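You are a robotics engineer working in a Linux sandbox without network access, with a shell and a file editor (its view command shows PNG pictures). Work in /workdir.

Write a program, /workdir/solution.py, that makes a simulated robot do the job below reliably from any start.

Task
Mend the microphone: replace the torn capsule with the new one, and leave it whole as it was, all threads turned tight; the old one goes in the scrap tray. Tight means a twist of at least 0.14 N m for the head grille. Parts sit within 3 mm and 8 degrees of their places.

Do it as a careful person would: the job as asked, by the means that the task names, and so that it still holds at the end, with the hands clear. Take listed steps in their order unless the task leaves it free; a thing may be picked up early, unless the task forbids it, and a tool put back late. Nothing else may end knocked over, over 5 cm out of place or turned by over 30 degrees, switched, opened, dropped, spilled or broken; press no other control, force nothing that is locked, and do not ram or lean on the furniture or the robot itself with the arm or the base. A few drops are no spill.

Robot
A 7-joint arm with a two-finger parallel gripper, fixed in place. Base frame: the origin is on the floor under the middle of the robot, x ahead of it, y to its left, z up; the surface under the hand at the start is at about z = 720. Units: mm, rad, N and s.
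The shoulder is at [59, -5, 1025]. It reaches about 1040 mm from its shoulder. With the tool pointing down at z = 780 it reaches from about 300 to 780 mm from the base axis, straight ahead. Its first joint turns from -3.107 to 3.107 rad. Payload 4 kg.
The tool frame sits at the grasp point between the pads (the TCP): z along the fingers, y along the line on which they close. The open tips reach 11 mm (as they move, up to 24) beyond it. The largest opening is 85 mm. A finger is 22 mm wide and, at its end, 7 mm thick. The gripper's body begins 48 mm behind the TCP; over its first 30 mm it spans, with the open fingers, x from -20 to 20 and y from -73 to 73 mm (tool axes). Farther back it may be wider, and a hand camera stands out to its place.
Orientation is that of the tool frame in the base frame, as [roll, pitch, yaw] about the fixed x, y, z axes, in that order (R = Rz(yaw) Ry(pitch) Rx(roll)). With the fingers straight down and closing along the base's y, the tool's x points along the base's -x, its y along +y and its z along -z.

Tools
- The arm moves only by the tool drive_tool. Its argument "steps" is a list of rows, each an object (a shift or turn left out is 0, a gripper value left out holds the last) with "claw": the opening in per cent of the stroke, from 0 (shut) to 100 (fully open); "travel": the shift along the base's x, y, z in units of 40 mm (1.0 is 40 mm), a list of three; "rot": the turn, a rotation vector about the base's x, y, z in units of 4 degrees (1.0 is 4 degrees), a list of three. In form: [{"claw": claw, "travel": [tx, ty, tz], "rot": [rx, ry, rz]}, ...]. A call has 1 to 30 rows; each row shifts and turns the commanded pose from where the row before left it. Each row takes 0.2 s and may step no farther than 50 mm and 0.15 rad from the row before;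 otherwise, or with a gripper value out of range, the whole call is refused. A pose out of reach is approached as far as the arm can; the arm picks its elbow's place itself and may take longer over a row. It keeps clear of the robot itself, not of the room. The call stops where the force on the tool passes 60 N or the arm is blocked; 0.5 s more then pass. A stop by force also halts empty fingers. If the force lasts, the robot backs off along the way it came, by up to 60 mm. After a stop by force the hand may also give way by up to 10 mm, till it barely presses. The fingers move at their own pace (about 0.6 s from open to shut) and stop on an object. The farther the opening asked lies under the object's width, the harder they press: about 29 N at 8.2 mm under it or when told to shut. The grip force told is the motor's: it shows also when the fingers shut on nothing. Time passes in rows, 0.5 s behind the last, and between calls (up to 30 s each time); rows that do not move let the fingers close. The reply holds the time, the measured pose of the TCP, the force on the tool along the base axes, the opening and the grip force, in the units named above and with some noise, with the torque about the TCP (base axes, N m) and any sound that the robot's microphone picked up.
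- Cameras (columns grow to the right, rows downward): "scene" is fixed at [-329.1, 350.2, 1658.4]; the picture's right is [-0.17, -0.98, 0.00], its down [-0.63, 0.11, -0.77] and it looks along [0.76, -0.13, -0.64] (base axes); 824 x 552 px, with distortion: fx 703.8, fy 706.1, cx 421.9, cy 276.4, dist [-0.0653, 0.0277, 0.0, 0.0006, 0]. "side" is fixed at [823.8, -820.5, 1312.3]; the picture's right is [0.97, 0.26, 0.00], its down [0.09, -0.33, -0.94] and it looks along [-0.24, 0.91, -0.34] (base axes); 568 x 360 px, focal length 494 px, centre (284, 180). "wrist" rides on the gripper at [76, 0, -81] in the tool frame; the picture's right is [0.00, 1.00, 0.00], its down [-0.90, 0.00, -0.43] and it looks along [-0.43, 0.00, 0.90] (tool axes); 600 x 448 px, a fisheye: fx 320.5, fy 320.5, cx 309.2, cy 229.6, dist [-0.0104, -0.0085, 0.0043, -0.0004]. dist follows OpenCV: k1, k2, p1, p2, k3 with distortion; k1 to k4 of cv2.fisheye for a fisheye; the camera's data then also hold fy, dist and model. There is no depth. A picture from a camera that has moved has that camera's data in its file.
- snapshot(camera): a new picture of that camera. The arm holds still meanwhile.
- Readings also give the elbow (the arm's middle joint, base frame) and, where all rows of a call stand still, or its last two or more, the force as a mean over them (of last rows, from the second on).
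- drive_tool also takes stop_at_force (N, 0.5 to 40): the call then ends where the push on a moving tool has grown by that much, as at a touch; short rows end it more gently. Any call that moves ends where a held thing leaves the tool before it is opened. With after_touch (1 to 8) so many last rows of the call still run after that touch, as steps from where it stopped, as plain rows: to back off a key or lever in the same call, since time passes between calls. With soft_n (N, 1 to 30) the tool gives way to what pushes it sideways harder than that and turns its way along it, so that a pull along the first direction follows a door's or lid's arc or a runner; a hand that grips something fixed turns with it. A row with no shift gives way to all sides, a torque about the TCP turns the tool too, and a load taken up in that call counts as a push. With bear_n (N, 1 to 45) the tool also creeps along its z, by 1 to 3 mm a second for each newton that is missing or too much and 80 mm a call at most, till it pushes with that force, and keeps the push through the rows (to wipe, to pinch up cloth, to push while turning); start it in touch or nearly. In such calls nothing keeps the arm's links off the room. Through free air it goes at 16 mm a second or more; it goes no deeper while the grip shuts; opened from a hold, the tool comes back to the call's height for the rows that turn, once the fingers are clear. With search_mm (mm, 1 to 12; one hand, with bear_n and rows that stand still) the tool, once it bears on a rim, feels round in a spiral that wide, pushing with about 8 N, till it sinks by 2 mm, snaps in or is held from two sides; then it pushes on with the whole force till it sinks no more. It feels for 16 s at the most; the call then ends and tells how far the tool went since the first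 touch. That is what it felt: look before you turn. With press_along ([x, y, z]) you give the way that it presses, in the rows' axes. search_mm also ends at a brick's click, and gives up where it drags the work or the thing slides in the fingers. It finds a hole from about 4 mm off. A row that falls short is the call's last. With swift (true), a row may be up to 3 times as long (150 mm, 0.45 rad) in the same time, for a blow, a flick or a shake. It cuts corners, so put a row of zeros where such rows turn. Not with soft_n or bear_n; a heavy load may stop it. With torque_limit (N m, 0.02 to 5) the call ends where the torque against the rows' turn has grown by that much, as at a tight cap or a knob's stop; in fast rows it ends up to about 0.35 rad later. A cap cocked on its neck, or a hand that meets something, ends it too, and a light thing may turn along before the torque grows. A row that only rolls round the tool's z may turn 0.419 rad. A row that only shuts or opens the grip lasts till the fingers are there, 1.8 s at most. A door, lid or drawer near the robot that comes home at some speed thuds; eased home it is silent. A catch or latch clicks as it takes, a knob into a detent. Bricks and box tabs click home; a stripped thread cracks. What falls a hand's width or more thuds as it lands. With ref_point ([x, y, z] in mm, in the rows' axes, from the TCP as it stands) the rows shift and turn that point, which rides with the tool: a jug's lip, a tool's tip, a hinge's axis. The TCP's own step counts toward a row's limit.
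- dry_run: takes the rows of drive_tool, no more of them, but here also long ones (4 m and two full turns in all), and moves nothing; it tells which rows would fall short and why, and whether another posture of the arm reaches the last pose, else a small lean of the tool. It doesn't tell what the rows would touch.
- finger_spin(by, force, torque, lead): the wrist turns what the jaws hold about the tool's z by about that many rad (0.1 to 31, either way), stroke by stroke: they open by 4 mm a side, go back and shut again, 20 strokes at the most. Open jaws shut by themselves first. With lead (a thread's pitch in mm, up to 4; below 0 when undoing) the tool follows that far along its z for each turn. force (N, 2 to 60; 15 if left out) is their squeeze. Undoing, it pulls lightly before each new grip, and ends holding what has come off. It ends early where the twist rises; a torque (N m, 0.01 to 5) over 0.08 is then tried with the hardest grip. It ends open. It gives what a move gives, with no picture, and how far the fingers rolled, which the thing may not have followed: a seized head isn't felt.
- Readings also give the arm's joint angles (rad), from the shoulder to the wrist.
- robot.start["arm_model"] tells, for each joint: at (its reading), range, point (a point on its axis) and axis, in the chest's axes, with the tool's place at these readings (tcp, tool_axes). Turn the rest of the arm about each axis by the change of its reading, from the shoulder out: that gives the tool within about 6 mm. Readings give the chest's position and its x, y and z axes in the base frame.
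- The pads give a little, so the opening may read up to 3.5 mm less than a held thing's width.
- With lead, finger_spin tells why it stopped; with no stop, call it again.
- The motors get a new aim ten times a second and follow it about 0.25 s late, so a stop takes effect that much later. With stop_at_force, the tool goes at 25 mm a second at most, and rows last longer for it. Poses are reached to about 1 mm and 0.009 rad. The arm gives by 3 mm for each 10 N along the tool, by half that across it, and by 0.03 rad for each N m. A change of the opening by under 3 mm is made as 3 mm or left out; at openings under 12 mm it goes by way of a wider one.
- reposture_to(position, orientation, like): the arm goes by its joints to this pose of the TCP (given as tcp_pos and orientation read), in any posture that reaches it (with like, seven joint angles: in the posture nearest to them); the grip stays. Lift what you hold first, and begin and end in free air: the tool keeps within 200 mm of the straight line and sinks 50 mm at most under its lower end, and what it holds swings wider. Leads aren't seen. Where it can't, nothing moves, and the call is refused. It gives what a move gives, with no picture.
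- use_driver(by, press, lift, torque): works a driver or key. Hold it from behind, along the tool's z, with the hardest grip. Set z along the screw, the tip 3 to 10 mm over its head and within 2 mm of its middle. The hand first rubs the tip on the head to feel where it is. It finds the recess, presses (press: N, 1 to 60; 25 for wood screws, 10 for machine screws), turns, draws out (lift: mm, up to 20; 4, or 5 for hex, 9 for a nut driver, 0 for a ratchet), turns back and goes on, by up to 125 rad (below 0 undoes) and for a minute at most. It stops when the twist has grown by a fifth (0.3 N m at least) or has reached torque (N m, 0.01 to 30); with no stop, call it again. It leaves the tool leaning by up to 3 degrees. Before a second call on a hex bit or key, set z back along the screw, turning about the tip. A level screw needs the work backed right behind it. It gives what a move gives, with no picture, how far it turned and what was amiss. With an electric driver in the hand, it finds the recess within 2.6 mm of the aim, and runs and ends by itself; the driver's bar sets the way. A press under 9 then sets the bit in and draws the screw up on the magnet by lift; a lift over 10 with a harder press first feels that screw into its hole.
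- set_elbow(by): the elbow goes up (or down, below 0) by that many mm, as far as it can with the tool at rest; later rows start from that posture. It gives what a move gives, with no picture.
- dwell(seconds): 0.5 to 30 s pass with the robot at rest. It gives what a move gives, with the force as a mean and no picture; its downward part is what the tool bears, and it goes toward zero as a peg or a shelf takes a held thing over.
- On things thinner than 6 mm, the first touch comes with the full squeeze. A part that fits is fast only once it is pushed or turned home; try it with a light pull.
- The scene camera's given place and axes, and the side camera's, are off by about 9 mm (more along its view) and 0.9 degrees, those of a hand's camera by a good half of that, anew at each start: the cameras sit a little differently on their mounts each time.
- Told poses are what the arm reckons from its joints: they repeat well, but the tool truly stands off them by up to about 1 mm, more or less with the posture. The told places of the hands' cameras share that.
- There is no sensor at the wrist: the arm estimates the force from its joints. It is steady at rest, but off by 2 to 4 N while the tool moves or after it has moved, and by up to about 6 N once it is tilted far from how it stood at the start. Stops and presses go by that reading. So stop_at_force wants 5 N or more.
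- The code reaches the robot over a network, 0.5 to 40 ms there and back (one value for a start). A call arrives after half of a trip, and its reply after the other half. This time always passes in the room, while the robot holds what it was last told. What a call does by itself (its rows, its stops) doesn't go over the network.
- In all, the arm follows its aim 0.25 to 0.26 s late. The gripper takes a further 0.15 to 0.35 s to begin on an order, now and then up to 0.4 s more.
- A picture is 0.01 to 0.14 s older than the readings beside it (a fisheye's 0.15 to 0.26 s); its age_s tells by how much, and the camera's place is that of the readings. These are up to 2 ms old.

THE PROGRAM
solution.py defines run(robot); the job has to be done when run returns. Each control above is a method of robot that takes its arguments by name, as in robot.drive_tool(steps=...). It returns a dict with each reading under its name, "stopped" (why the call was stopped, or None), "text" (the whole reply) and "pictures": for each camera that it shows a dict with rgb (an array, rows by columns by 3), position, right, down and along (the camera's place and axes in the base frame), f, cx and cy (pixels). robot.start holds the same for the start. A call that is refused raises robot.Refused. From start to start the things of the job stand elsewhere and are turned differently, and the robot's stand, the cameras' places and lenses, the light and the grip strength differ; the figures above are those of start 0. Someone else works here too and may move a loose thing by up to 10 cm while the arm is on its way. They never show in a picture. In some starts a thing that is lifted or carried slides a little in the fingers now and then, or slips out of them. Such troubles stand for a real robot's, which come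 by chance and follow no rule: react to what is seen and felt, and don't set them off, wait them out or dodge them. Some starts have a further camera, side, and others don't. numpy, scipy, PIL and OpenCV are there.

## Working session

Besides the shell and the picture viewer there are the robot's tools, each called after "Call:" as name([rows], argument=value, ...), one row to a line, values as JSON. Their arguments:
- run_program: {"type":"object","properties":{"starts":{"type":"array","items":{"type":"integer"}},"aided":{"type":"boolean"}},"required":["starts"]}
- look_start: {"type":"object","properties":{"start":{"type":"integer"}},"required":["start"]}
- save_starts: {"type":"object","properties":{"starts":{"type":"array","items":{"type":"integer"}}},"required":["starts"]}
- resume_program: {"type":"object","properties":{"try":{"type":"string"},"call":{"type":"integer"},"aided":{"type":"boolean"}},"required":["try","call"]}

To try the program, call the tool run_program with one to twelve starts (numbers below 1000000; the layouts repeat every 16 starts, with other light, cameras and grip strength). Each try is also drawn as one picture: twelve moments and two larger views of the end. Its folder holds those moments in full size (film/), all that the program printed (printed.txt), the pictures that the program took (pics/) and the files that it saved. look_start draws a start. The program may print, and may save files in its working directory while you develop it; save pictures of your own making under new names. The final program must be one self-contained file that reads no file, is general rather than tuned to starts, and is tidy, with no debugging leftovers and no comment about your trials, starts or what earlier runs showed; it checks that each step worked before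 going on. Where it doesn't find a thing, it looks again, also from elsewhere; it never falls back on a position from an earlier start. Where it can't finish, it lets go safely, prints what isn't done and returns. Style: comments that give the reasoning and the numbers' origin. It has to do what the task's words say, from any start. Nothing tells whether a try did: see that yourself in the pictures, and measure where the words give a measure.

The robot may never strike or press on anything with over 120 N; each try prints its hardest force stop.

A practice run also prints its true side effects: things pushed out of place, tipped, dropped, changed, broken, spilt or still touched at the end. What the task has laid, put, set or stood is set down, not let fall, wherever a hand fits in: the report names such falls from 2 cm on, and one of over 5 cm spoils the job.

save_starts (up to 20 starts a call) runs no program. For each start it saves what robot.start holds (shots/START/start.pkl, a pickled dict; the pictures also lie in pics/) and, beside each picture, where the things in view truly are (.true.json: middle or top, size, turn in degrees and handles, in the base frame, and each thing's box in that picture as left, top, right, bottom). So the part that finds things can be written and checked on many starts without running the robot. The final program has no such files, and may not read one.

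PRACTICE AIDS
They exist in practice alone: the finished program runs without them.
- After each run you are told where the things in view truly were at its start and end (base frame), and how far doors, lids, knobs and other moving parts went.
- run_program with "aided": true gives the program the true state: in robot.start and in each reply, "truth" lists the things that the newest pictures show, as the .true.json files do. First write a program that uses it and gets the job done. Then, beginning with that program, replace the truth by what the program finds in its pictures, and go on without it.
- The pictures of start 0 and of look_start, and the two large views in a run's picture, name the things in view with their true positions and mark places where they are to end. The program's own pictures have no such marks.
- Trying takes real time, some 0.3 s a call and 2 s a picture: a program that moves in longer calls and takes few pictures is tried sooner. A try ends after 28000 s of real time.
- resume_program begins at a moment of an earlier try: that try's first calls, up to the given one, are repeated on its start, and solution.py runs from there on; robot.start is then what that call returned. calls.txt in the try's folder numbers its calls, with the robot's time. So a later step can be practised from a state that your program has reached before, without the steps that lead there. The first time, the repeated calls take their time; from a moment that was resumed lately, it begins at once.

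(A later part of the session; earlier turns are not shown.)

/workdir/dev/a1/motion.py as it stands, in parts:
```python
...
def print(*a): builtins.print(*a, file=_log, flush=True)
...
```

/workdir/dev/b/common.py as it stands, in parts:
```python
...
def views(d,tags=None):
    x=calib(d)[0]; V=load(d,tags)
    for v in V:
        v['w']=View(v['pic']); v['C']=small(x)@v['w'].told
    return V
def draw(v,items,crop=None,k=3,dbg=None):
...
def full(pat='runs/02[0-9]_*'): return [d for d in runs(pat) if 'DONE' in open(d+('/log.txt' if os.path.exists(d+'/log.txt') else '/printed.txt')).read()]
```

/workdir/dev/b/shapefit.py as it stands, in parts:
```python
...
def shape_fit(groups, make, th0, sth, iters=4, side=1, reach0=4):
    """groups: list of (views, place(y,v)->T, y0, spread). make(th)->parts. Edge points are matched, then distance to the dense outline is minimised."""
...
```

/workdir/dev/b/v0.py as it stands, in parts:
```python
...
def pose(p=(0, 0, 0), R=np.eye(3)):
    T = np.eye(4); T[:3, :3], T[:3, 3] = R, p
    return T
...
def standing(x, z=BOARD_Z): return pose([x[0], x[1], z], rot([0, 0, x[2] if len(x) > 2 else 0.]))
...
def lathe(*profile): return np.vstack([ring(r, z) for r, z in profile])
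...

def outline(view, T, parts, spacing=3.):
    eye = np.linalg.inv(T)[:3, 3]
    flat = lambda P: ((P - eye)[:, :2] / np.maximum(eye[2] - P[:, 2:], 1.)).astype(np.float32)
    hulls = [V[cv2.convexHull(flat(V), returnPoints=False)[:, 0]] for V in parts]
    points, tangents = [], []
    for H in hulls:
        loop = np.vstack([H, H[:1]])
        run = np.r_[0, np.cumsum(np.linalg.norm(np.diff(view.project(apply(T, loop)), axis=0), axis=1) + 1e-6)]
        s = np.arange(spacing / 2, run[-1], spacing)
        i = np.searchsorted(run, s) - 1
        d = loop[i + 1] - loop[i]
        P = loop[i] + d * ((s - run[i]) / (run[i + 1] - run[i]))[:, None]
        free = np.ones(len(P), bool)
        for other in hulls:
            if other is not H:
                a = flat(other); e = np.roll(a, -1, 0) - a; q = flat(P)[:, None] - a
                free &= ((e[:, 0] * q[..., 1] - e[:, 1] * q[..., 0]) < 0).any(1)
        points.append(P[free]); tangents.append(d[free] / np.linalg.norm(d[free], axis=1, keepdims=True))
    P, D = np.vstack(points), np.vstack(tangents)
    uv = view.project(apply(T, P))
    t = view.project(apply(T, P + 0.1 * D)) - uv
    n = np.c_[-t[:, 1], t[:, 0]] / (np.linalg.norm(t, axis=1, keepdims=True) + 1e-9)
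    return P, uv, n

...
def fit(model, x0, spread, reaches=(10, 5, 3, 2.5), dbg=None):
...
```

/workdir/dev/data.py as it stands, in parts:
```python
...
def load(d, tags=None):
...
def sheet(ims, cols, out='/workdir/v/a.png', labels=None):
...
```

View /workdir/v/a.png

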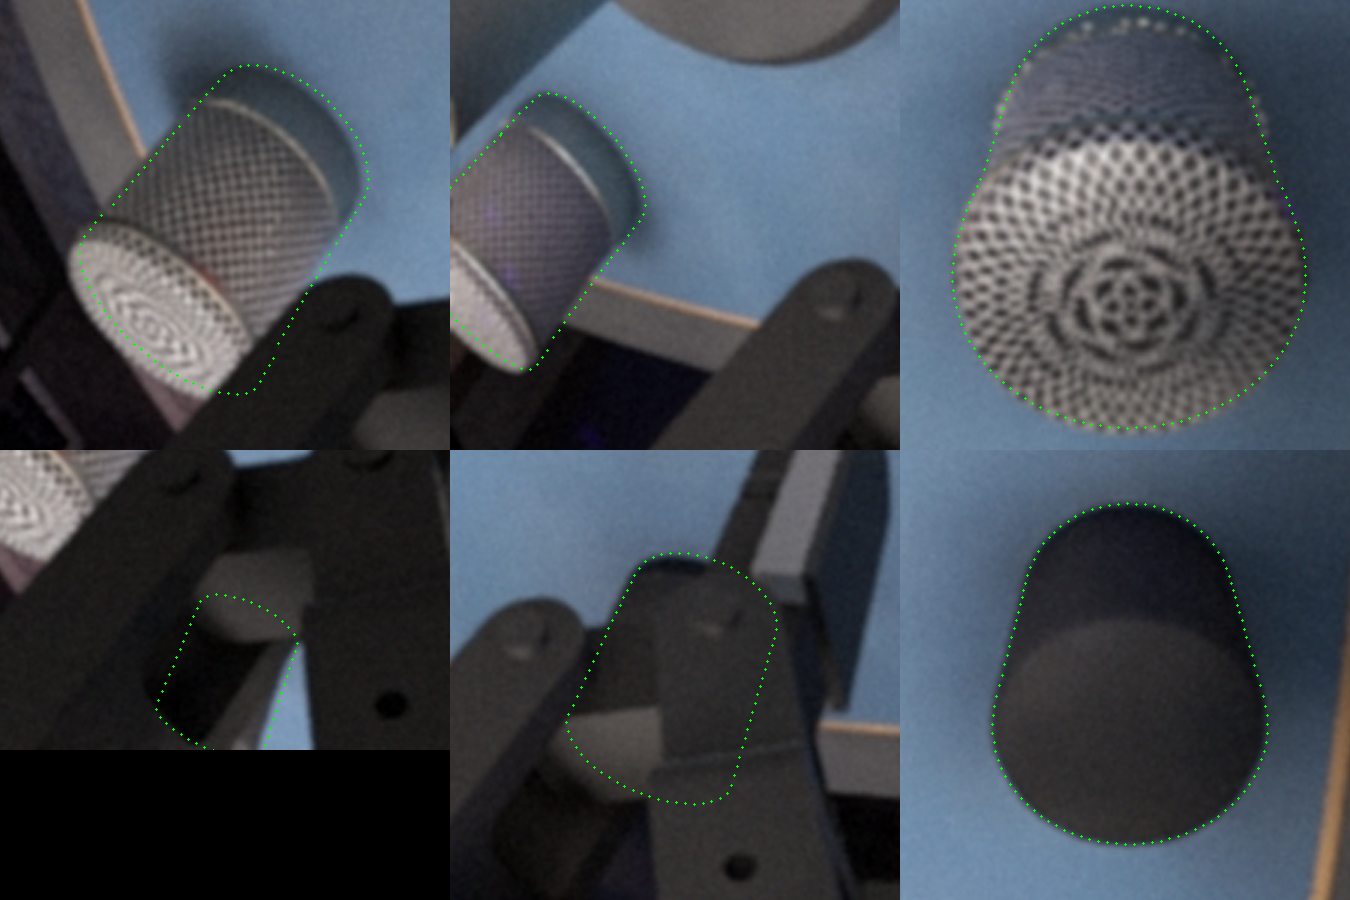

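```bash
cd /workdir/dev/b; python3 - <<'EOF'
s=open('v0.py').read()
s=s.replace("def outline(view, T, parts, spacing=3.):","def outline(view, T, parts, spacing=3.):\n    top = getattr(parts, 'top', 1e9)")
s=s.replace("free = np.ones(len(P), bool)","free = P[:, 2] < top")
s+='''
class Shape(list):
    def __init__(s, parts, top=1e9): super().__init__(parts); s.top = top
'''
open('v0.py','w').write(s)
EOF
cat > t7.py <<'EOF'
from shapefit import *
GG=[]
for d in full()[::2]:
    V=views(d,['hover_parked_grille','high_grille'])
    GG.append((V,lambda y,v:v['C']@standing(y),V[0]['T']['grille']['centre'][:2],[3,3]))
mk=lambda t:[lathe((t[0],0),(t[0],t[1])),lathe((t[2],5),(t[2],60)),lathe((t[3],t[4]),(t[3],t[5]))]
th,Y=shape_fit(GG,mk,[27.2,14,26.6,27.3,66,71],[1,3,1,1,3,3],8); print(np.array([y-g[2] for y,g in zip(Y,GG)]).T)
GS=[]
for d in full()[::2]:
    V=views(d,['hover_parked_screen'])[-1:]
    GS.append((V,lambda y,v:v['C']@standing(y),V[0]['T']['screen']['centre'][:2],[3,3]))
mk2=lambda t:[lathe((t[0],0),(t[1],t[2]))]
th2,Y2=shape_fit(GS,mk2,[21,21,51],[1,1,3],5); print(np.array([y-g[2] for y,g in zip(Y2,GS)]).T)
BASE=[lathe((69.8,0),(69.8,11))]
O={}
for d in full():
    V=views(d,['survey','hover_grille','hover_screen','hover_torn','socket','socket_side','over_socket','pressed','pressed_screen','grille_on','screen_on','end'])
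    r={}
    for v in V:
        m=v['T']['mic']['centre'][:2]
        y,s=fit(lambda y:[(v['w'],v['C']@standing(y),BASE,1)],m,[3,3],(5,3,2.5)); r.setdefault(v['tag'],[]).append(np.r_[y,s])
    ref=np.mean([r['socket'][0],r['socket_side'][0]],0)
    for k in r: O.setdefault(k,[]).append(np.mean(r[k],0)-[*ref[:2],0])
for k in O: print(k,np.mean(O[k],0),np.std(O[k],0),np.abs(O[k]).max(0))
EOF
time python3 t7.py
```

```text
0 [27.3  16.1  26.8  27.27 63.88 70.88] med 0.505 2495
1 [27.3  17.77 26.89 27.26 62.93 70.91] med 0.429 2565
2 [27.23 18.52 26.89 27.24 62.23 71.02] med 0.394 2503
3 [27.18 18.86 26.89 27.24 61.91 71.08] med 0.384 2518
4 [27.13 18.3  26.88 27.23 62.12 71.15] med 0.379 2516
5 [27.06 18.14 26.86 27.22 62.12 71.24] med 0.378 2512
6 [27.01 17.64 26.84 27.2  62.1  71.32] med 0.373 2508
7 [26.95 17.92 26.83 27.19 62.19 71.4 ] med 0.374 2499
[[ 0.18 -0.21 -0.54  0.14  0.48  1.98  1.31  0.54  0.37  2.11  0.53  0.87]
 [ 0.46  0.83  0.15 -0.85 -0.77  0.    0.35 -0.85  0.2   0.63  1.03 -0.33]]
0 [21.31 21.16 50.26] med 0.522 1310
1 [21.4  21.22 50.04] med 0.263 1310
2 [21.43 21.24 49.97] med 0.244 1311
3 [21.43 21.24 49.95] med 0.233 1311
4 [21.43 21.24 49.96] med 0.232 1311
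[[-0.69 -0.52 -0.87 -0.68 -1.05  0.07  0.93 -0.61  0.13  0.71 -0.38  0.13]
 [ 1.78  1.01  0.87  0.38 -0.42  0.31  0.9  -0.07  1.08  0.89  1.8   1.43]]
survey [-0.17 -0.07  0.77] [0.36 0.26 0.01] [0.72 0.58 0.78]
hover_grille [-0.12 -0.4   0.78] [0.44 0.43 0.01] [0.97 1.18 0.79]
hover_screen [-0.09  0.13  0.82] [0.21 0.31 0.01] [0.51 0.67 0.83]
hover_torn [-0.08  0.16  0.83] [0.24 0.28 0.01] [0.6  0.75 0.84]
socket_side [ 0.04 -0.22  0.8 ] [0.22 0.26 0.01] [0.59 0.81 0.81]
socket [-0.04  0.22  0.8 ] [0.22 0.26 0.01] [0.59 0.81 0.82]
over_socket [0.   0.11 0.8 ] [0.25 0.26 0.01] [0.58 0.68 0.81]
pressed [0.13 0.19 0.83] [0.22 0.26 0.01] [0.57 0.71 0.84]
screen_on [0.28 0.19 0.79] [0.27 0.27 0.01] [0.86 0.68 0.8 ]
pressed_screen [0.22 0.25 0.82] [0.27 0.25 0.01] [0.71 0.62 0.84]
grille_on [-0.16  0.09  0.77] [0.54 0.36 0.01] [1.26 0.8  0.78]
end [ 0.25 -0.08  0.77] [0.37 0.27 0.01] [0.82 0.75 0.78]
real	0m34.112s
user	0m37.249s
sys	0m3.333s
```

```bash
cd /workdir/dev/b; cat > t8.py <<'EOF'
from shapefit import *
BASE=[lathe((69.8,0),(69.8,11))]
def held(d):
    V=views(d); tags=[v['tag'] for v in V]; out={}
    gi=[i for i,t in enumerate(tags) if t=='gripped']
    for n,i in zip(('grille','screen'),gi):
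        v=V[i]; m,s=fit(lambda y:[(v['w'],v['C']@standing(y),BASE,1)],v['T']['mic']['centre'][:2],[3,3],(5,3,2.5))
        j=tags.index('set',i); 
        foot=850.3 if n=='screen' else v['p'][2]-(V[j]['p'][2]-732)
        out[n]=(np.linalg.inv(pose(v['p'],v['R']))@standing(m,foot),V[i+2],V[i+3])
    return out
H=[held(d) for d in full()]
for h in H:
    for n in h:
        for v in h[n][1:]: v['rel']=h[n][0]
pickle.dump(H,open('H.pkl','wb'))
EOF
python3 t8.py; cat > t9.py <<'EOF'
from shapefit import *
H=pickle.load(open('H.pkl','rb'))
place=lambda y,v:v['C']@pose(v['p'],v['R'])@pose(y[:3])@v['rel']
ims=[]
for n,mk,t0,st in (('grille',lambda t:Shape([lathe((t[0],0),(t[1],t[2])),lathe((t[3],5),(t[3],60))],30),[27.2,27.2,15,26.7],[1,1,2,1]),('screen',lambda t:Shape([lathe((t[0],0),(t[1],51))],15),[21,21],[1,.3])):
    G=[([h[n][1]],place,[0,0,0],[.3,.3,.5]) for h in H]
    th,Y=shape_fit(G,mk,t0,st,5); sh=mk(th)
    for k in (1,2):
        O=[]
        for h in H:
            v=h[n][k]; dbg={}
            y,s=fit(lambda y:[(v['w'],place(y,v),sh,1)],[0,0,0],[3,1,3],(8,4,2.5,2.5),dbg); O.append(np.r_[y,s])
            if len(O) in (3,9,14) and k==1: ims.append(draw(v,[(place(y,v),sh)],(200,170,220,150),3,(0,dbg['seen'][0][1])))
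        O=np.array(O); print(n,k,O.mean(0),O.std(0)); print(O[:,0]); print(O[:,2])
sheet(ims,3)
EOF
time python3 t9.py
```

```text
0 [27.08 27.47 14.6  26.85] med 0.556 1016
1 [27.03 27.64 14.33 26.97] med 0.509 1147
2 [27.01 27.73 14.35 27.01] med 0.387 973
3 [27.02 27.79 14.56 27.07] med 0.362 984
4 [27.02 27.85 14.65 27.1 ] med 0.343 988
grille 1 [ 0.18 -0.47 -1.6   0.78] [1.17 1.18 0.34 0.04]
[-0.05 -0.72 -0.56  1.25 -2.18  0.69 -0.6   0.5   2.14 -1.65  1.92  1.13  0.48  1.24  0.21 -1.58  0.23  1.05  0.76  1.83 -1.34  0.56  0.39 -1.34]
[-1.2  -1.37 -1.58 -1.47 -1.44 -1.5  -1.47 -1.54 -1.75 -1.28 -1.43 -1.22 -1.92 -2.38 -1.73 -1.24 -1.57 -2.11 -1.76 -1.01 -2.15 -1.26 -1.88 -2.06]
grille 2 [ 0.09 -0.5  -1.24  0.73] [1.2  1.15 0.37 0.06]
[ 0.25 -0.71 -1.05  1.34 -2.29  0.51 -1.13  0.37  2.29 -1.5   2.26  1.    0.34  1.22 -0.19 -1.51  0.13  0.42  0.55  1.74 -1.22  0.68  0.03 -1.23]
[-1.82 -1.22 -0.81 -0.72 -0.99 -2.02 -0.86 -1.03 -1.38 -1.29 -1.32 -0.5  -1.26 -1.98 -1.09 -1.48 -1.21 -1.16 -1.18 -1.11 -1.69 -1.64 -1.16 -0.96]
0 [20.84 21.19] med 0.559 935
1 [20.75 21.28] med 0.492 1030
2 [20.72 21.31] med 0.366 973
3 [20.7 21.3] med 0.315 964
4 [20.7 21.3] med 0.286 958
screen 1 [ 0.43 -0.06 -2.04  0.75] [0.76 0.89 0.34 0.04]
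[ 1.23 -0.33 -0.18 -0.16 -0.73  1.38  1.33  0.02  1.97  0.22  0.14 -0.05  0.34  1.74  1.19 -0.42 -0.25  0.71 -0.15  0.81 -0.55  1.39  0.15  0.58]
[-1.9  -1.57 -2.26 -1.73 -1.58 -2.25 -1.75 -1.91 -2.44 -1.55 -2.41 -2.24 -2.76 -2.25 -1.4  -2.03 -2.44 -2.23 -2.2  -2.23 -2.04 -1.69 -2.24 -1.88]
screen 2 [ 0.66  0.08 -2.46  0.97] [0.79 0.84 0.36 0.02]
[ 1.61 -0.28  0.44 -0.08 -0.44  1.94  1.6   0.44  2.26  0.07  0.54  0.24  0.78  1.66  1.58 -0.13  0.    0.73  0.3   0.66 -0.43  1.7   0.01  0.62]
[-2.74 -1.4  -3.23 -2.14 -2.34 -2.42 -2.44 -2.   -2.5  -2.46 -2.74 -2.31 -3.01 -2.69 -2.3  -2.77 -2.44 -2.6  -2.64 -2.45 -2.73 -1.88 -2.54 -2.39]
real	0m10.593s
user	0m10.822s
sys	0m1.255s
```

View /workdir/v/a.png

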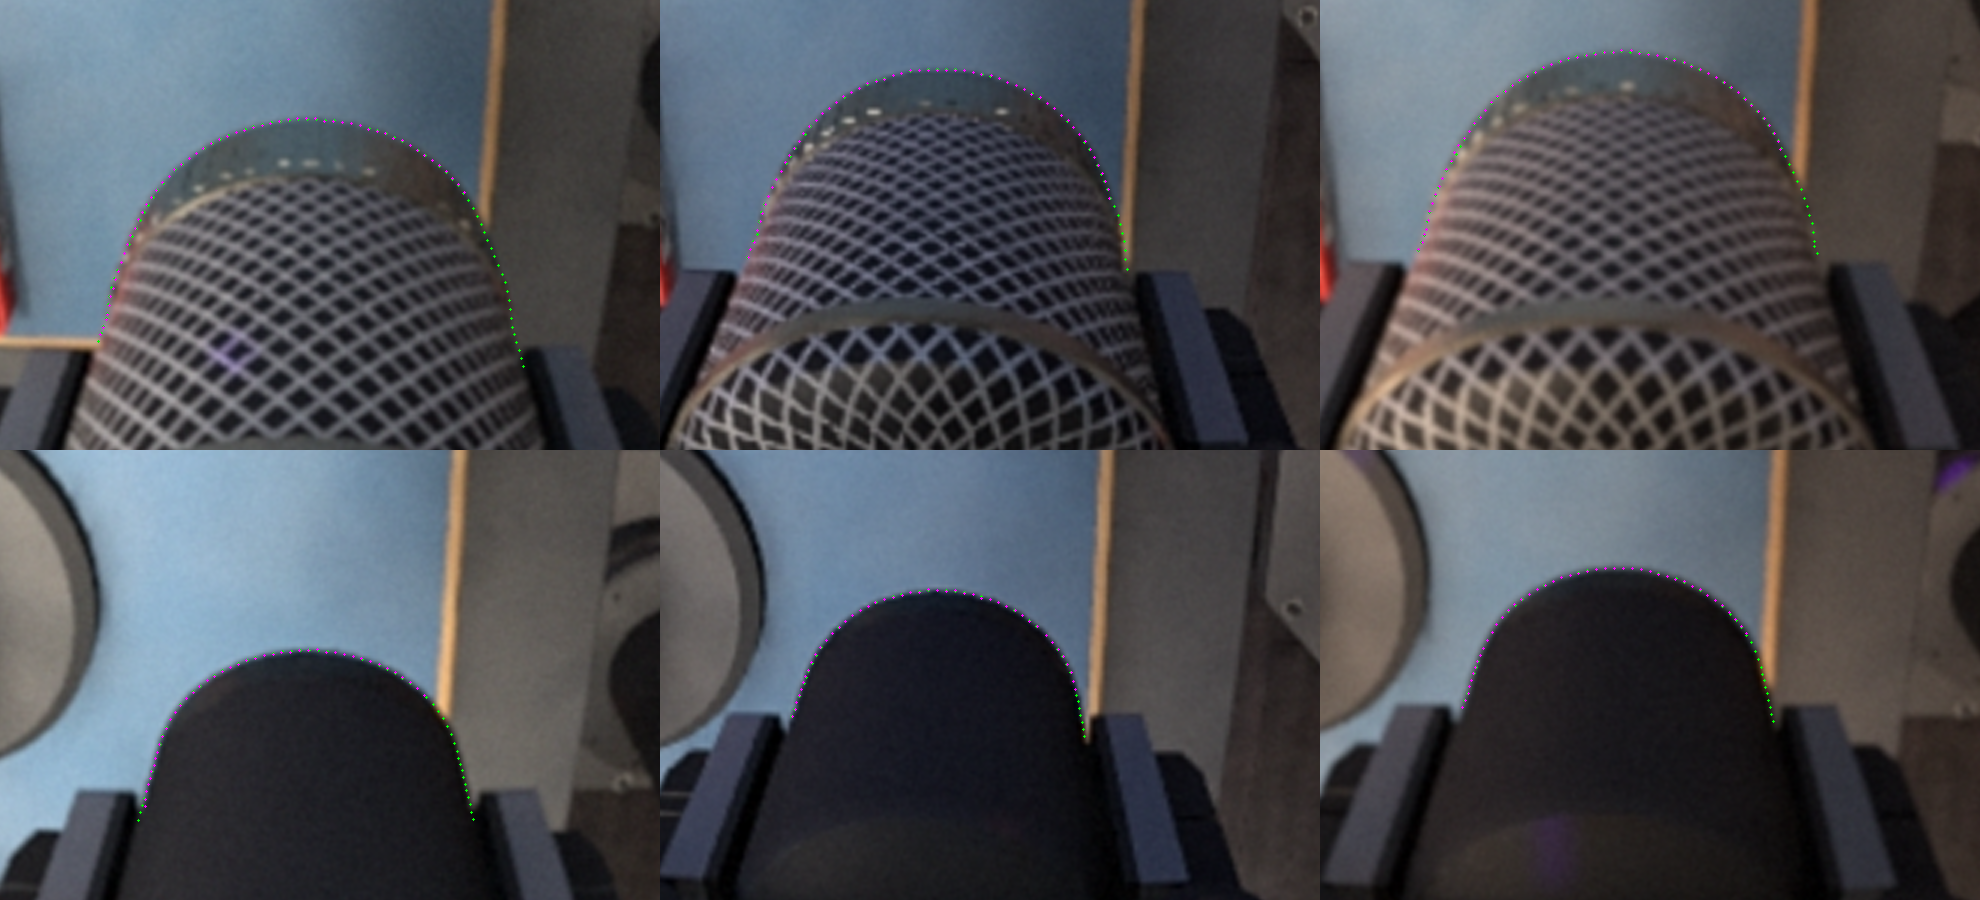

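```bash
cd /workdir && ls && ls dev dev/a1 dev/b runs && cat dev/a1/motion.py
```

```text
dev
pics
runs
shots
solution.py
start0
v
dev:
a1
b
base.py
data.py
e1.py
mont.py

dev/a1:
ana.py
e2.py
job.py
motion.py

dev/b:
H.pkl
common.py
shapefit.py
t1.py
t2.py
t3.py
t4.py
t5.py
t6.py
t7.py
t8.py
t9.py
v0.py

runs:
002_start0
003_start0
004_start0
005_start0
006_start0
007_start0
008_start0
009_start0
010_start0
011_start0
012_start0
013_start0
014_start0
015_start0
016_start0
017_start0
018_start0
019_start0
020_start1
021_start1
022_start2
022_start3
022_start4
022_start5
022_start6
022_start7
023_start2
023_start4
023_start5
023_start7
023_start8
023_start9
024_start10
024_start11
024_start12
024_start13
024_start14
024_start15
024_start16
024_start17
025_start10
025_start18
025_start19
025_start20
025_start21
025_start22
025_start23
025_start24
025_start25
025_start26
025_start27
025_start28
import json
import numpy as np
from scipy.spatial.transform import Rotation

import builtins
_log = open('log.txt', 'w')
def print(*a): builtins.print(*a, file=_log, flush=True)
def say(*a): print(*a); builtins.print(*a)
UP = np.array([0., 0., 1.])
SHOULDER = np.array([60., 0., 1025.])
WRIST_BACK = 310.
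WRIST_REACH = 722.
TWIST_MAX = 2.3

def wrap(a, period=2 * np.pi):
    return (a + period / 2) % period - period / 2
def rot(v):
    return Rotation.from_rotvec(v).as_matrix()
def at(xy, z):
    return np.array([xy[0], xy[1], z], float)
def azimuth(p):
    return np.arctan2(p[1] - SHOULDER[1], p[0] - SHOULDER[0])
def down(heading, lean=(0, 0, 0)):
    return rot(lean) @ rot(UP * heading) @ np.diag([1., -1., -1.])
def split(R):
    axis = np.cross(-UP, R[:, 2]); s = np.linalg.norm(axis)
    lean = axis / s * np.arctan2(s, -R[2, 2]) if s > 1e-9 else np.zeros(3)
    x = rot(-lean) @ R[:, 0]
    return np.arctan2(x[1], x[0]), lean
def slack(p, R):
    return WRIST_REACH - np.linalg.norm(p - WRIST_BACK * R[:, 2] - SHOULDER)
def within_reach(p, R, axis=None):
    a = azimuth(p)
    best = np.array([np.sin(a), -np.cos(a), 0.])
    axis = best if axis is None else axis * np.sign(axis @ best)
    for angle in np.arange(0, 0.7, 0.01):
        if slack(p, rot(axis * angle) @ R) >= 0: break
    return rot(axis * angle) @ R

class Arm:
    def __init__(self, robot):
        self.robot, self.state = robot, robot.start
        self.resync(); self.log = []; self.calls = 0
    @property
    def p(self): return np.array(self.state['tcp_pos'], float)
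    @property
    def R(self): return Rotation.from_euler('xyz', self.state['orientation']).as_matrix()
    @property
    def force(self): return np.array(self.state.get('mean force', self.state['wrist_force']), float)
    @property
    def gap(self): return self.state['finger_gap']
    def resync(self): self.aim_p, self.aim_R = self.p, self.R
    def note(self, tag):
        s = self.state
        print('%4d %-10s t%.0f' % (self.calls, tag, s['clock']), s['tcp_pos'], 'e', np.round(self.p - self.aim_p, 1), 'h %.2f' % s['orientation'][2], 'F', np.round(self.force, 1), 'Mz', s['moment'][2], 'g', s['finger_gap'], 'q3 %.2f q7 %.2f' % (s['joint angles'][2], s['joint angles'][6]), (s['stopped'] or '')[:120], [l for l in s['text'].split('\n') if 'sound' in l or 'short' in l] or '')
    def drive(self, rows, **options):
        self.state = self.robot.drive_tool(steps=rows, **options); self.calls += 1
        if self.state['stopped']:
            self.note('STOP'); self.resync()
        return not self.state['stopped']
    def move(self, p, R=None, step=40., turn=0.14, rest=2, **options):
        p = np.asarray(p, float); R = self.aim_R if R is None else R
        p0, R0 = self.aim_p, self.aim_R
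        (h0, l0), (h1, l1) = split(R0), split(R)
        h0 = azimuth(p0) + wrap(h0 - azimuth(p0))
        h1 = azimuth(p) + wrap(h1 - azimuth(p))
        n = int(max(1, np.ceil(np.linalg.norm(p - p0) / step), np.ceil(np.hypot(h1 - h0, np.linalg.norm(l1 - l0)) / turn)))
        way = [(p0 + (p - p0) * t, down(h0 + (h1 - h0) * t, l0 + (l1 - l0) * t)) for t in np.linspace(0, 1, n + 1)]
        way += [way[-1]] * rest
        rows = [dict(travel=((b[0] - a[0]) / 40).tolist(), rot=(Rotation.from_matrix(b[1] @ a[1].T).as_rotvec(degrees=True) / 4).tolist()) for a, b in zip(way, way[1:])]
        for i in range(0, len(rows), 30):
            self.aim_p, self.aim_R = way[min(i + 30, len(rows))]
            if not self.drive(rows[i:i + 30], **options): return False
        return True
    def trim(self, tol=0.5):
        p, R = self.aim_p, self.aim_R
        for _ in range(4):
            if np.linalg.norm((self.p - p)[:2]) < tol and abs(self.p[2] - p[2]) < 1 and Rotation.from_matrix(self.R @ R.T).magnitude() < 0.01: break
            self.resync(); self.move(p, R)
    def shift(self, dz, **options):
        return self.move(self.aim_p + UP * dz, **options)
    def jaws(self, mm):
        self.drive([dict(claw=float(np.clip(mm / .85, 0, 100)))] * 4)
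    def repost(self, p, heading):
        R = within_reach(p, down(heading))
        like = [azimuth(p), 0.6, 0, 1.3, 0, 1.3, wrap(heading - azimuth(p))]
        self.state = self.robot.reposture_to(position=p.tolist(), orientation=Rotation.from_matrix(R).as_euler('xyz').tolist(), like=[float(q) for q in like])
        self.calls += 1; self.resync()
    def look(self, tag, cam='wrist'):
        r = self.robot.snapshot(camera=cam); self.calls += 1
        truth = [t for t in r.get('truth', []) if 'synth' not in t['name']]
        self.log.append(dict(tag=tag, cam=cam, call=self.calls, p=self.state['tcp_pos'], o=self.state['orientation'], gap=self.gap, truth=truth))
        json.dump(self.log, open('views.json', 'w'))
        return r
```

```bash
cd /workdir && cat dev/a1/job.py
```

```text
class Fail(Exception): pass
SHORT = {'capsule': 'new', 'torn capsule': 'torn', 'pop screen': 'screen', 'head grille': 'grille', 'announcer microphone': 'mic', 'scrap tray': 'tray', 'blue work board': 'board'}
class Job:
    def __init__(s, robot):
        s.a = Arm(robot); s.T = {}; s.absorb(robot.start)
    def absorb(s, r):
        for t in r['truth']:
            if t['name'] in SHORT and 'centre' in t:
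                n = SHORT[t['name']]; old = s.T.get(n); s.T[n] = t
                if old and n != getattr(s, 'held', None) and np.hypot(*(np.array(old['centre'][:2]) - t['centre'][:2])) > 2.5 and n not in getattr(s, 'inmic', ()):
                    say('     MOVED', n, old['centre'], old['yaw'], '->', t['centre'], t['yaw'], t['tilt'])
    def look(s, tag, cam='wrist'):
        s.absorb(s.a.look(tag, cam))
        if getattr(s, 'held', None):
            t = s.T[s.held]
            print('     in hand', tag, s.held, np.round(s.a.R.T @ (np.array(t['centre']) - s.a.p), 1), 'tilt', t['tilt'], 'yaw-h', round(np.degrees(wrap(np.radians(t['yaw']) - split(s.a.R)[0]))), 'gap', s.a.gap)
    def xy(s, n): return np.array(s.T[n]['centre'][:2])
    def yaw(s, n): return np.radians(s.T[n]['yaw'])
    def B(s, x, y): return s.xy('board') + rot(UP * s.yaw('board'))[:2, :2] @ [x, y]
    def near(s, h, xy, period=np.pi): return azimuth(xy) + wrap(h - azimuth(xy), period)
    def fly(s, p, h, R=None):
        R = down(h) if R is None else R
        ok = s.a.move(p, within_reach(p, R)); s.a.trim(1.0); return ok
    def hover(s, n, z, hfun, tag):
        for i in range(4):
            xy = s.xy(n); s.fly(at(xy, z), hfun()); s.look(tag)
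            if np.hypot(*(s.xy(n) - xy)) < 2.5: return
    def setdown(s, z):
        s.a.move(at(s.a.aim_p, z + 12)); s.look('before_set')
        ok = s.a.move(at(s.a.aim_p, z - 12), step=3, stop_at_force=6); s.a.note('set'); s.look('set')
    def carry(s, way):
        for p, R in way:
            if not s.a.move(p, within_reach(p, R)):
                s.look('lost'); s.look('lost', 'scene'); raise Fail('stopped in carry')
            s.look('carry')
            if s.a.gap < s.width - 3:
                s.look('lost', 'scene'); raise Fail('slipped')
    def take(s, n, mm):
        s.a.jaws(mm); s.a.note('grip ' + n); s.held = n; s.width = s.a.gap; s.look('gripped')
    def let(s, mm):
        s.a.jaws(mm); s.held = None
    def do(s):
        a = s.a
        m = s.xy('grille'); s.T.setdefault('mic', s.T['grille'])
        a.repost(at(m + (SHOULDER[:2] - m) * 0.12, 1050), azimuth(m) + 2.0); a.note('repost')
        for tw in (2.0, 0.67, -0.67, -2.0):
            m = s.xy('mic'); s.fly(at(m, 990), azimuth(m) + tw); s.look('survey')
        s.hover('mic', 945, lambda: azimuth(s.xy('mic')) - 2.0, 'hover_grille')
        m = s.xy('mic'); h = azimuth(m) - 2.0
        a.jaws(76); a.move(at(m, 930), down(h)); a.trim(); a.move(at(m, 888), step=5, stop_at_force=8); a.note('at grille'); s.look('at_grille')
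        z = 888.
        for k in range(8):
            a.jaws(45); a.note('grip')
            z += 4 / 6.283 * 1.5
            a.move(at(m, z), down(h + 4)); a.note('turned')
            if k >= 5:
                ok = a.shift(9, step=3, stop_at_force=7); a.note('pull')
                if ok: break
                s.look('pullstop'); say('pull stopped', s.T['grille'])
            a.jaws(66); a.move(at(m, z), down(h)); a.trim()
        s.held = 'grille'; s.width = a.gap; s.look('gripped')
        P1, P2 = s.B(-110, -95), s.B(50, -110)
        h1 = s.near(s.yaw('board'), P1)
        s.carry([(at(m, 968), a.aim_R), (at(P1, 968), down(h1)), (at(P1, 830), down(h1))])
        s.setdown(782); s.let(76); a.move(at(P1, 840)); s.look('parked_grille'); a.move(at(P1, 950))
        # screen
        s.hover('mic', 940, lambda: s.near(s.yaw('mic') + np.pi / 2, s.xy('mic')), 'hover_screen')
        m = s.xy('mic'); a.jaws(62); a.trim(); a.move(at(m, 886), step=5, stop_at_force=8); s.take('screen', 38)
        h2 = s.near(s.yaw('board'), P2)
        s.carry([(at(m, 950), a.aim_R), (at(P2, 950), down(h2)), (at(P2, 815), down(h2))])
        s.setdown(768); s.let(62); a.move(at(P2, 830)); s.look('parked_screen'); a.move(at(P2, 945))
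        # torn
        s.hover('mic', 935, lambda: s.near(s.yaw('mic'), s.xy('mic')), 'hover_torn_side')
        s.hover('mic', 935, lambda: s.near(s.yaw('mic') + np.pi / 2, s.xy('mic')), 'hover_torn')
        m = s.xy('mic'); a.jaws(50); a.trim(); a.move(at(m, 889), step=5, stop_at_force=8); s.take('torn', 22)
        a.shift(14, step=2); a.note('pulled')
        t = s.xy('tray'); ht = s.near(s.yaw('board'), t)
        s.carry([(at(m, 925), a.aim_R), (at(t, 925), down(ht))]); t = s.xy('tray')
        s.carry([(at(t, 820), down(ht))])
        s.setdown(775); s.let(50); a.move(at(t, 830)); s.look('in_tray'); a.move(at(t, 925))
        s.hover('mic', 905, lambda: s.near(s.yaw('mic'), s.xy('mic')), 'socket_side')
        s.hover('mic', 905, lambda: s.near(s.yaw('mic') + np.pi / 2, s.xy('mic')), 'socket')
        # new
        hf = lambda: s.near(s.yaw('new') + np.pi / 2, s.xy('new'))
        s.hover('new', 905, hf, 'hover_new_high'); s.hover('new', 820, hf, 'hover_new')
        c = s.xy('new'); R = down(hf()); R = within_reach(at(c, 800), R, R[:, 1]); lean = split(R)[1]
        a.move(at(c, 800), R); a.trim(); a.move(at(c, 777), step=5, stop_at_force=8); s.take('new', 22)
        rel = R.T @ rot(UP * s.yaw('new'))
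        a.shift(14, step=3); s.look('lifted')
        s.carry([(at(c, 915), R), (at(s.xy('mic'), 915), R)])
        for i in range(3):
            m = s.xy('mic'); R = rot(UP * (s.yaw('new') + wrap(s.yaw('mic') - s.yaw('new'), np.pi))) @ rel.T
            a.move(at(m, 905), R); a.trim(0.4); s.look('over_socket')
            if np.hypot(*(s.xy('mic') - m)) < 2: break
        d = s.xy('mic') - s.xy('new')
        if np.hypot(*d) > 1.5: a.move(a.aim_p + at(d, 0)); a.trim(0.4); s.look('over_socket')
        a.move(at(a.aim_p, 884), step=2, stop_at_force=10); a.note('insert'); s.look('inserted'); print('     ', s.T['new'])
        if a.p[2] > 893: raise Fail('not in')
        s.let(50); a.move(at(m, 930), down(split(R)[0])); a.jaws(0); a.trim(); s.look('over_new')
        a.move(at(m, 905), step=2, stop_at_force=8); a.note('touch')
        for i in range(12):
            a.shift(-1.5); a.note('press')
            if a.force[2] > 29: break
        a.move(at(m, 935)); a.jaws(50); s.look('pressed'); print('     ', s.T['new'])
        # screen back
        s.fly(at(s.xy('screen'), 945), h2); s.look('high_screen'); a.jaws(62)
        s.hover('screen', 825, lambda: h2, 'hover_parked_screen')
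        c = s.xy('screen'); a.move(at(c, 768), step=5, stop_at_force=8); s.take('screen', 38)
        m = s.xy('mic'); hm = s.near(s.yaw('mic') + np.pi / 2, m)
        s.carry([(at(c, 800), a.aim_R), (at(c, 950), a.aim_R), (at(m, 950), down(hm))])
        for i in range(3):
            d = s.xy('mic') - s.xy('screen')
            if np.hypot(*d) < 1.1: break
            a.move(a.aim_p + at(d, 0)); a.trim(0.4); s.look('over_mic')
        a.move(at(a.aim_p, 880), step=3, stop_at_force=7); a.note('screen on'); s.look('screen_on'); print('     ', s.T['screen'])
        if a.p[2] > 890: raise Fail('screen not on')
        s.let(62); m = s.xy('mic'); a.move(at(m, 938)); a.jaws(0); a.move(at(m, 910), step=2, stop_at_force=8); a.note('touch')
        for i in range(12):
            a.shift(-1.5); a.note('press')
            if a.force[2] > 18: break
        a.move(at(m, 950)); a.jaws(76); s.look('pressed_screen'); print('     ', s.T['screen'])
        # grille back
        s.fly(at(s.xy('grille'), 950), h1); s.look('high_grille')
        s.hover('grille', 845, lambda: h1, 'hover_parked_grille')
        c = s.xy('grille'); a.move(at(c, 782), step=5, stop_at_force=8); s.take('grille', 45)
        m = s.xy('mic'); h = azimuth(m) + 2.0
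        s.carry([(at(c, 815), a.aim_R), (at(c, 968), a.aim_R), (at(m, 968), down(h))])
        for i in range(3):
            d = s.xy('mic') - s.xy('grille')
            if np.hypot(*d) < 1.1: break
            a.move(a.aim_p + at(d, 0)); a.trim(0.4); s.look('over_mic')
        a.move(at(a.aim_p, 885), step=3, stop_at_force=6); a.note('grille on'); s.look('grille_on'); print('     ', s.T['grille'])
        c0 = a.p
        for k in range(6):
            if a.p[2] < 897: break
            a.shift(4); a.move(at(c0[:2] + 1.2 * np.array([np.cos(k * 2.09 + (k > 2) * 1.05), np.sin(k * 2.09 + (k > 2) * 1.05)]), a.aim_p[2])); a.trim(0.4)
            a.move(at(a.aim_p, 885), step=3, stop_at_force=6); a.note('retry'); say('grille retry', k, a.p - c0)
        if a.p[2] > 897: raise Fail('grille not on')
        s.held = None
        m = s.xy('mic'); z = a.p[2] - 2; total = 0
        for k in range(7):
            z -= 4 / 6.283 * 1.5
            h0 = split(a.R)[0]
            ok = a.move(at(m, z), down(h - 4), turn=0.14 if k < 4 else 0.05, **({} if k < 4 else dict(torque_limit=0.5))); a.note('cw')
            total += (h0 - split(a.R)[0]) % (2 * np.pi)
            if not ok: break
            a.jaws(66); a.move(at(m, z), down(h)); a.trim(); a.jaws(45); a.note('grip')
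        print('total', total); s.look('tight'); print('     ', s.T['grille'], s.T['mic'])
        a.jaws(76); a.move(at(m, 945)); s.look('end'); s.fly(at(m, 1000), azimuth(m)); s.look('end')

def run(robot):
    j = Job(robot)
    try: j.do(); say('DONE')
    except Fail as e:
        say('FAIL', e); say(j.T.get(getattr(j, 'held', None)))
```

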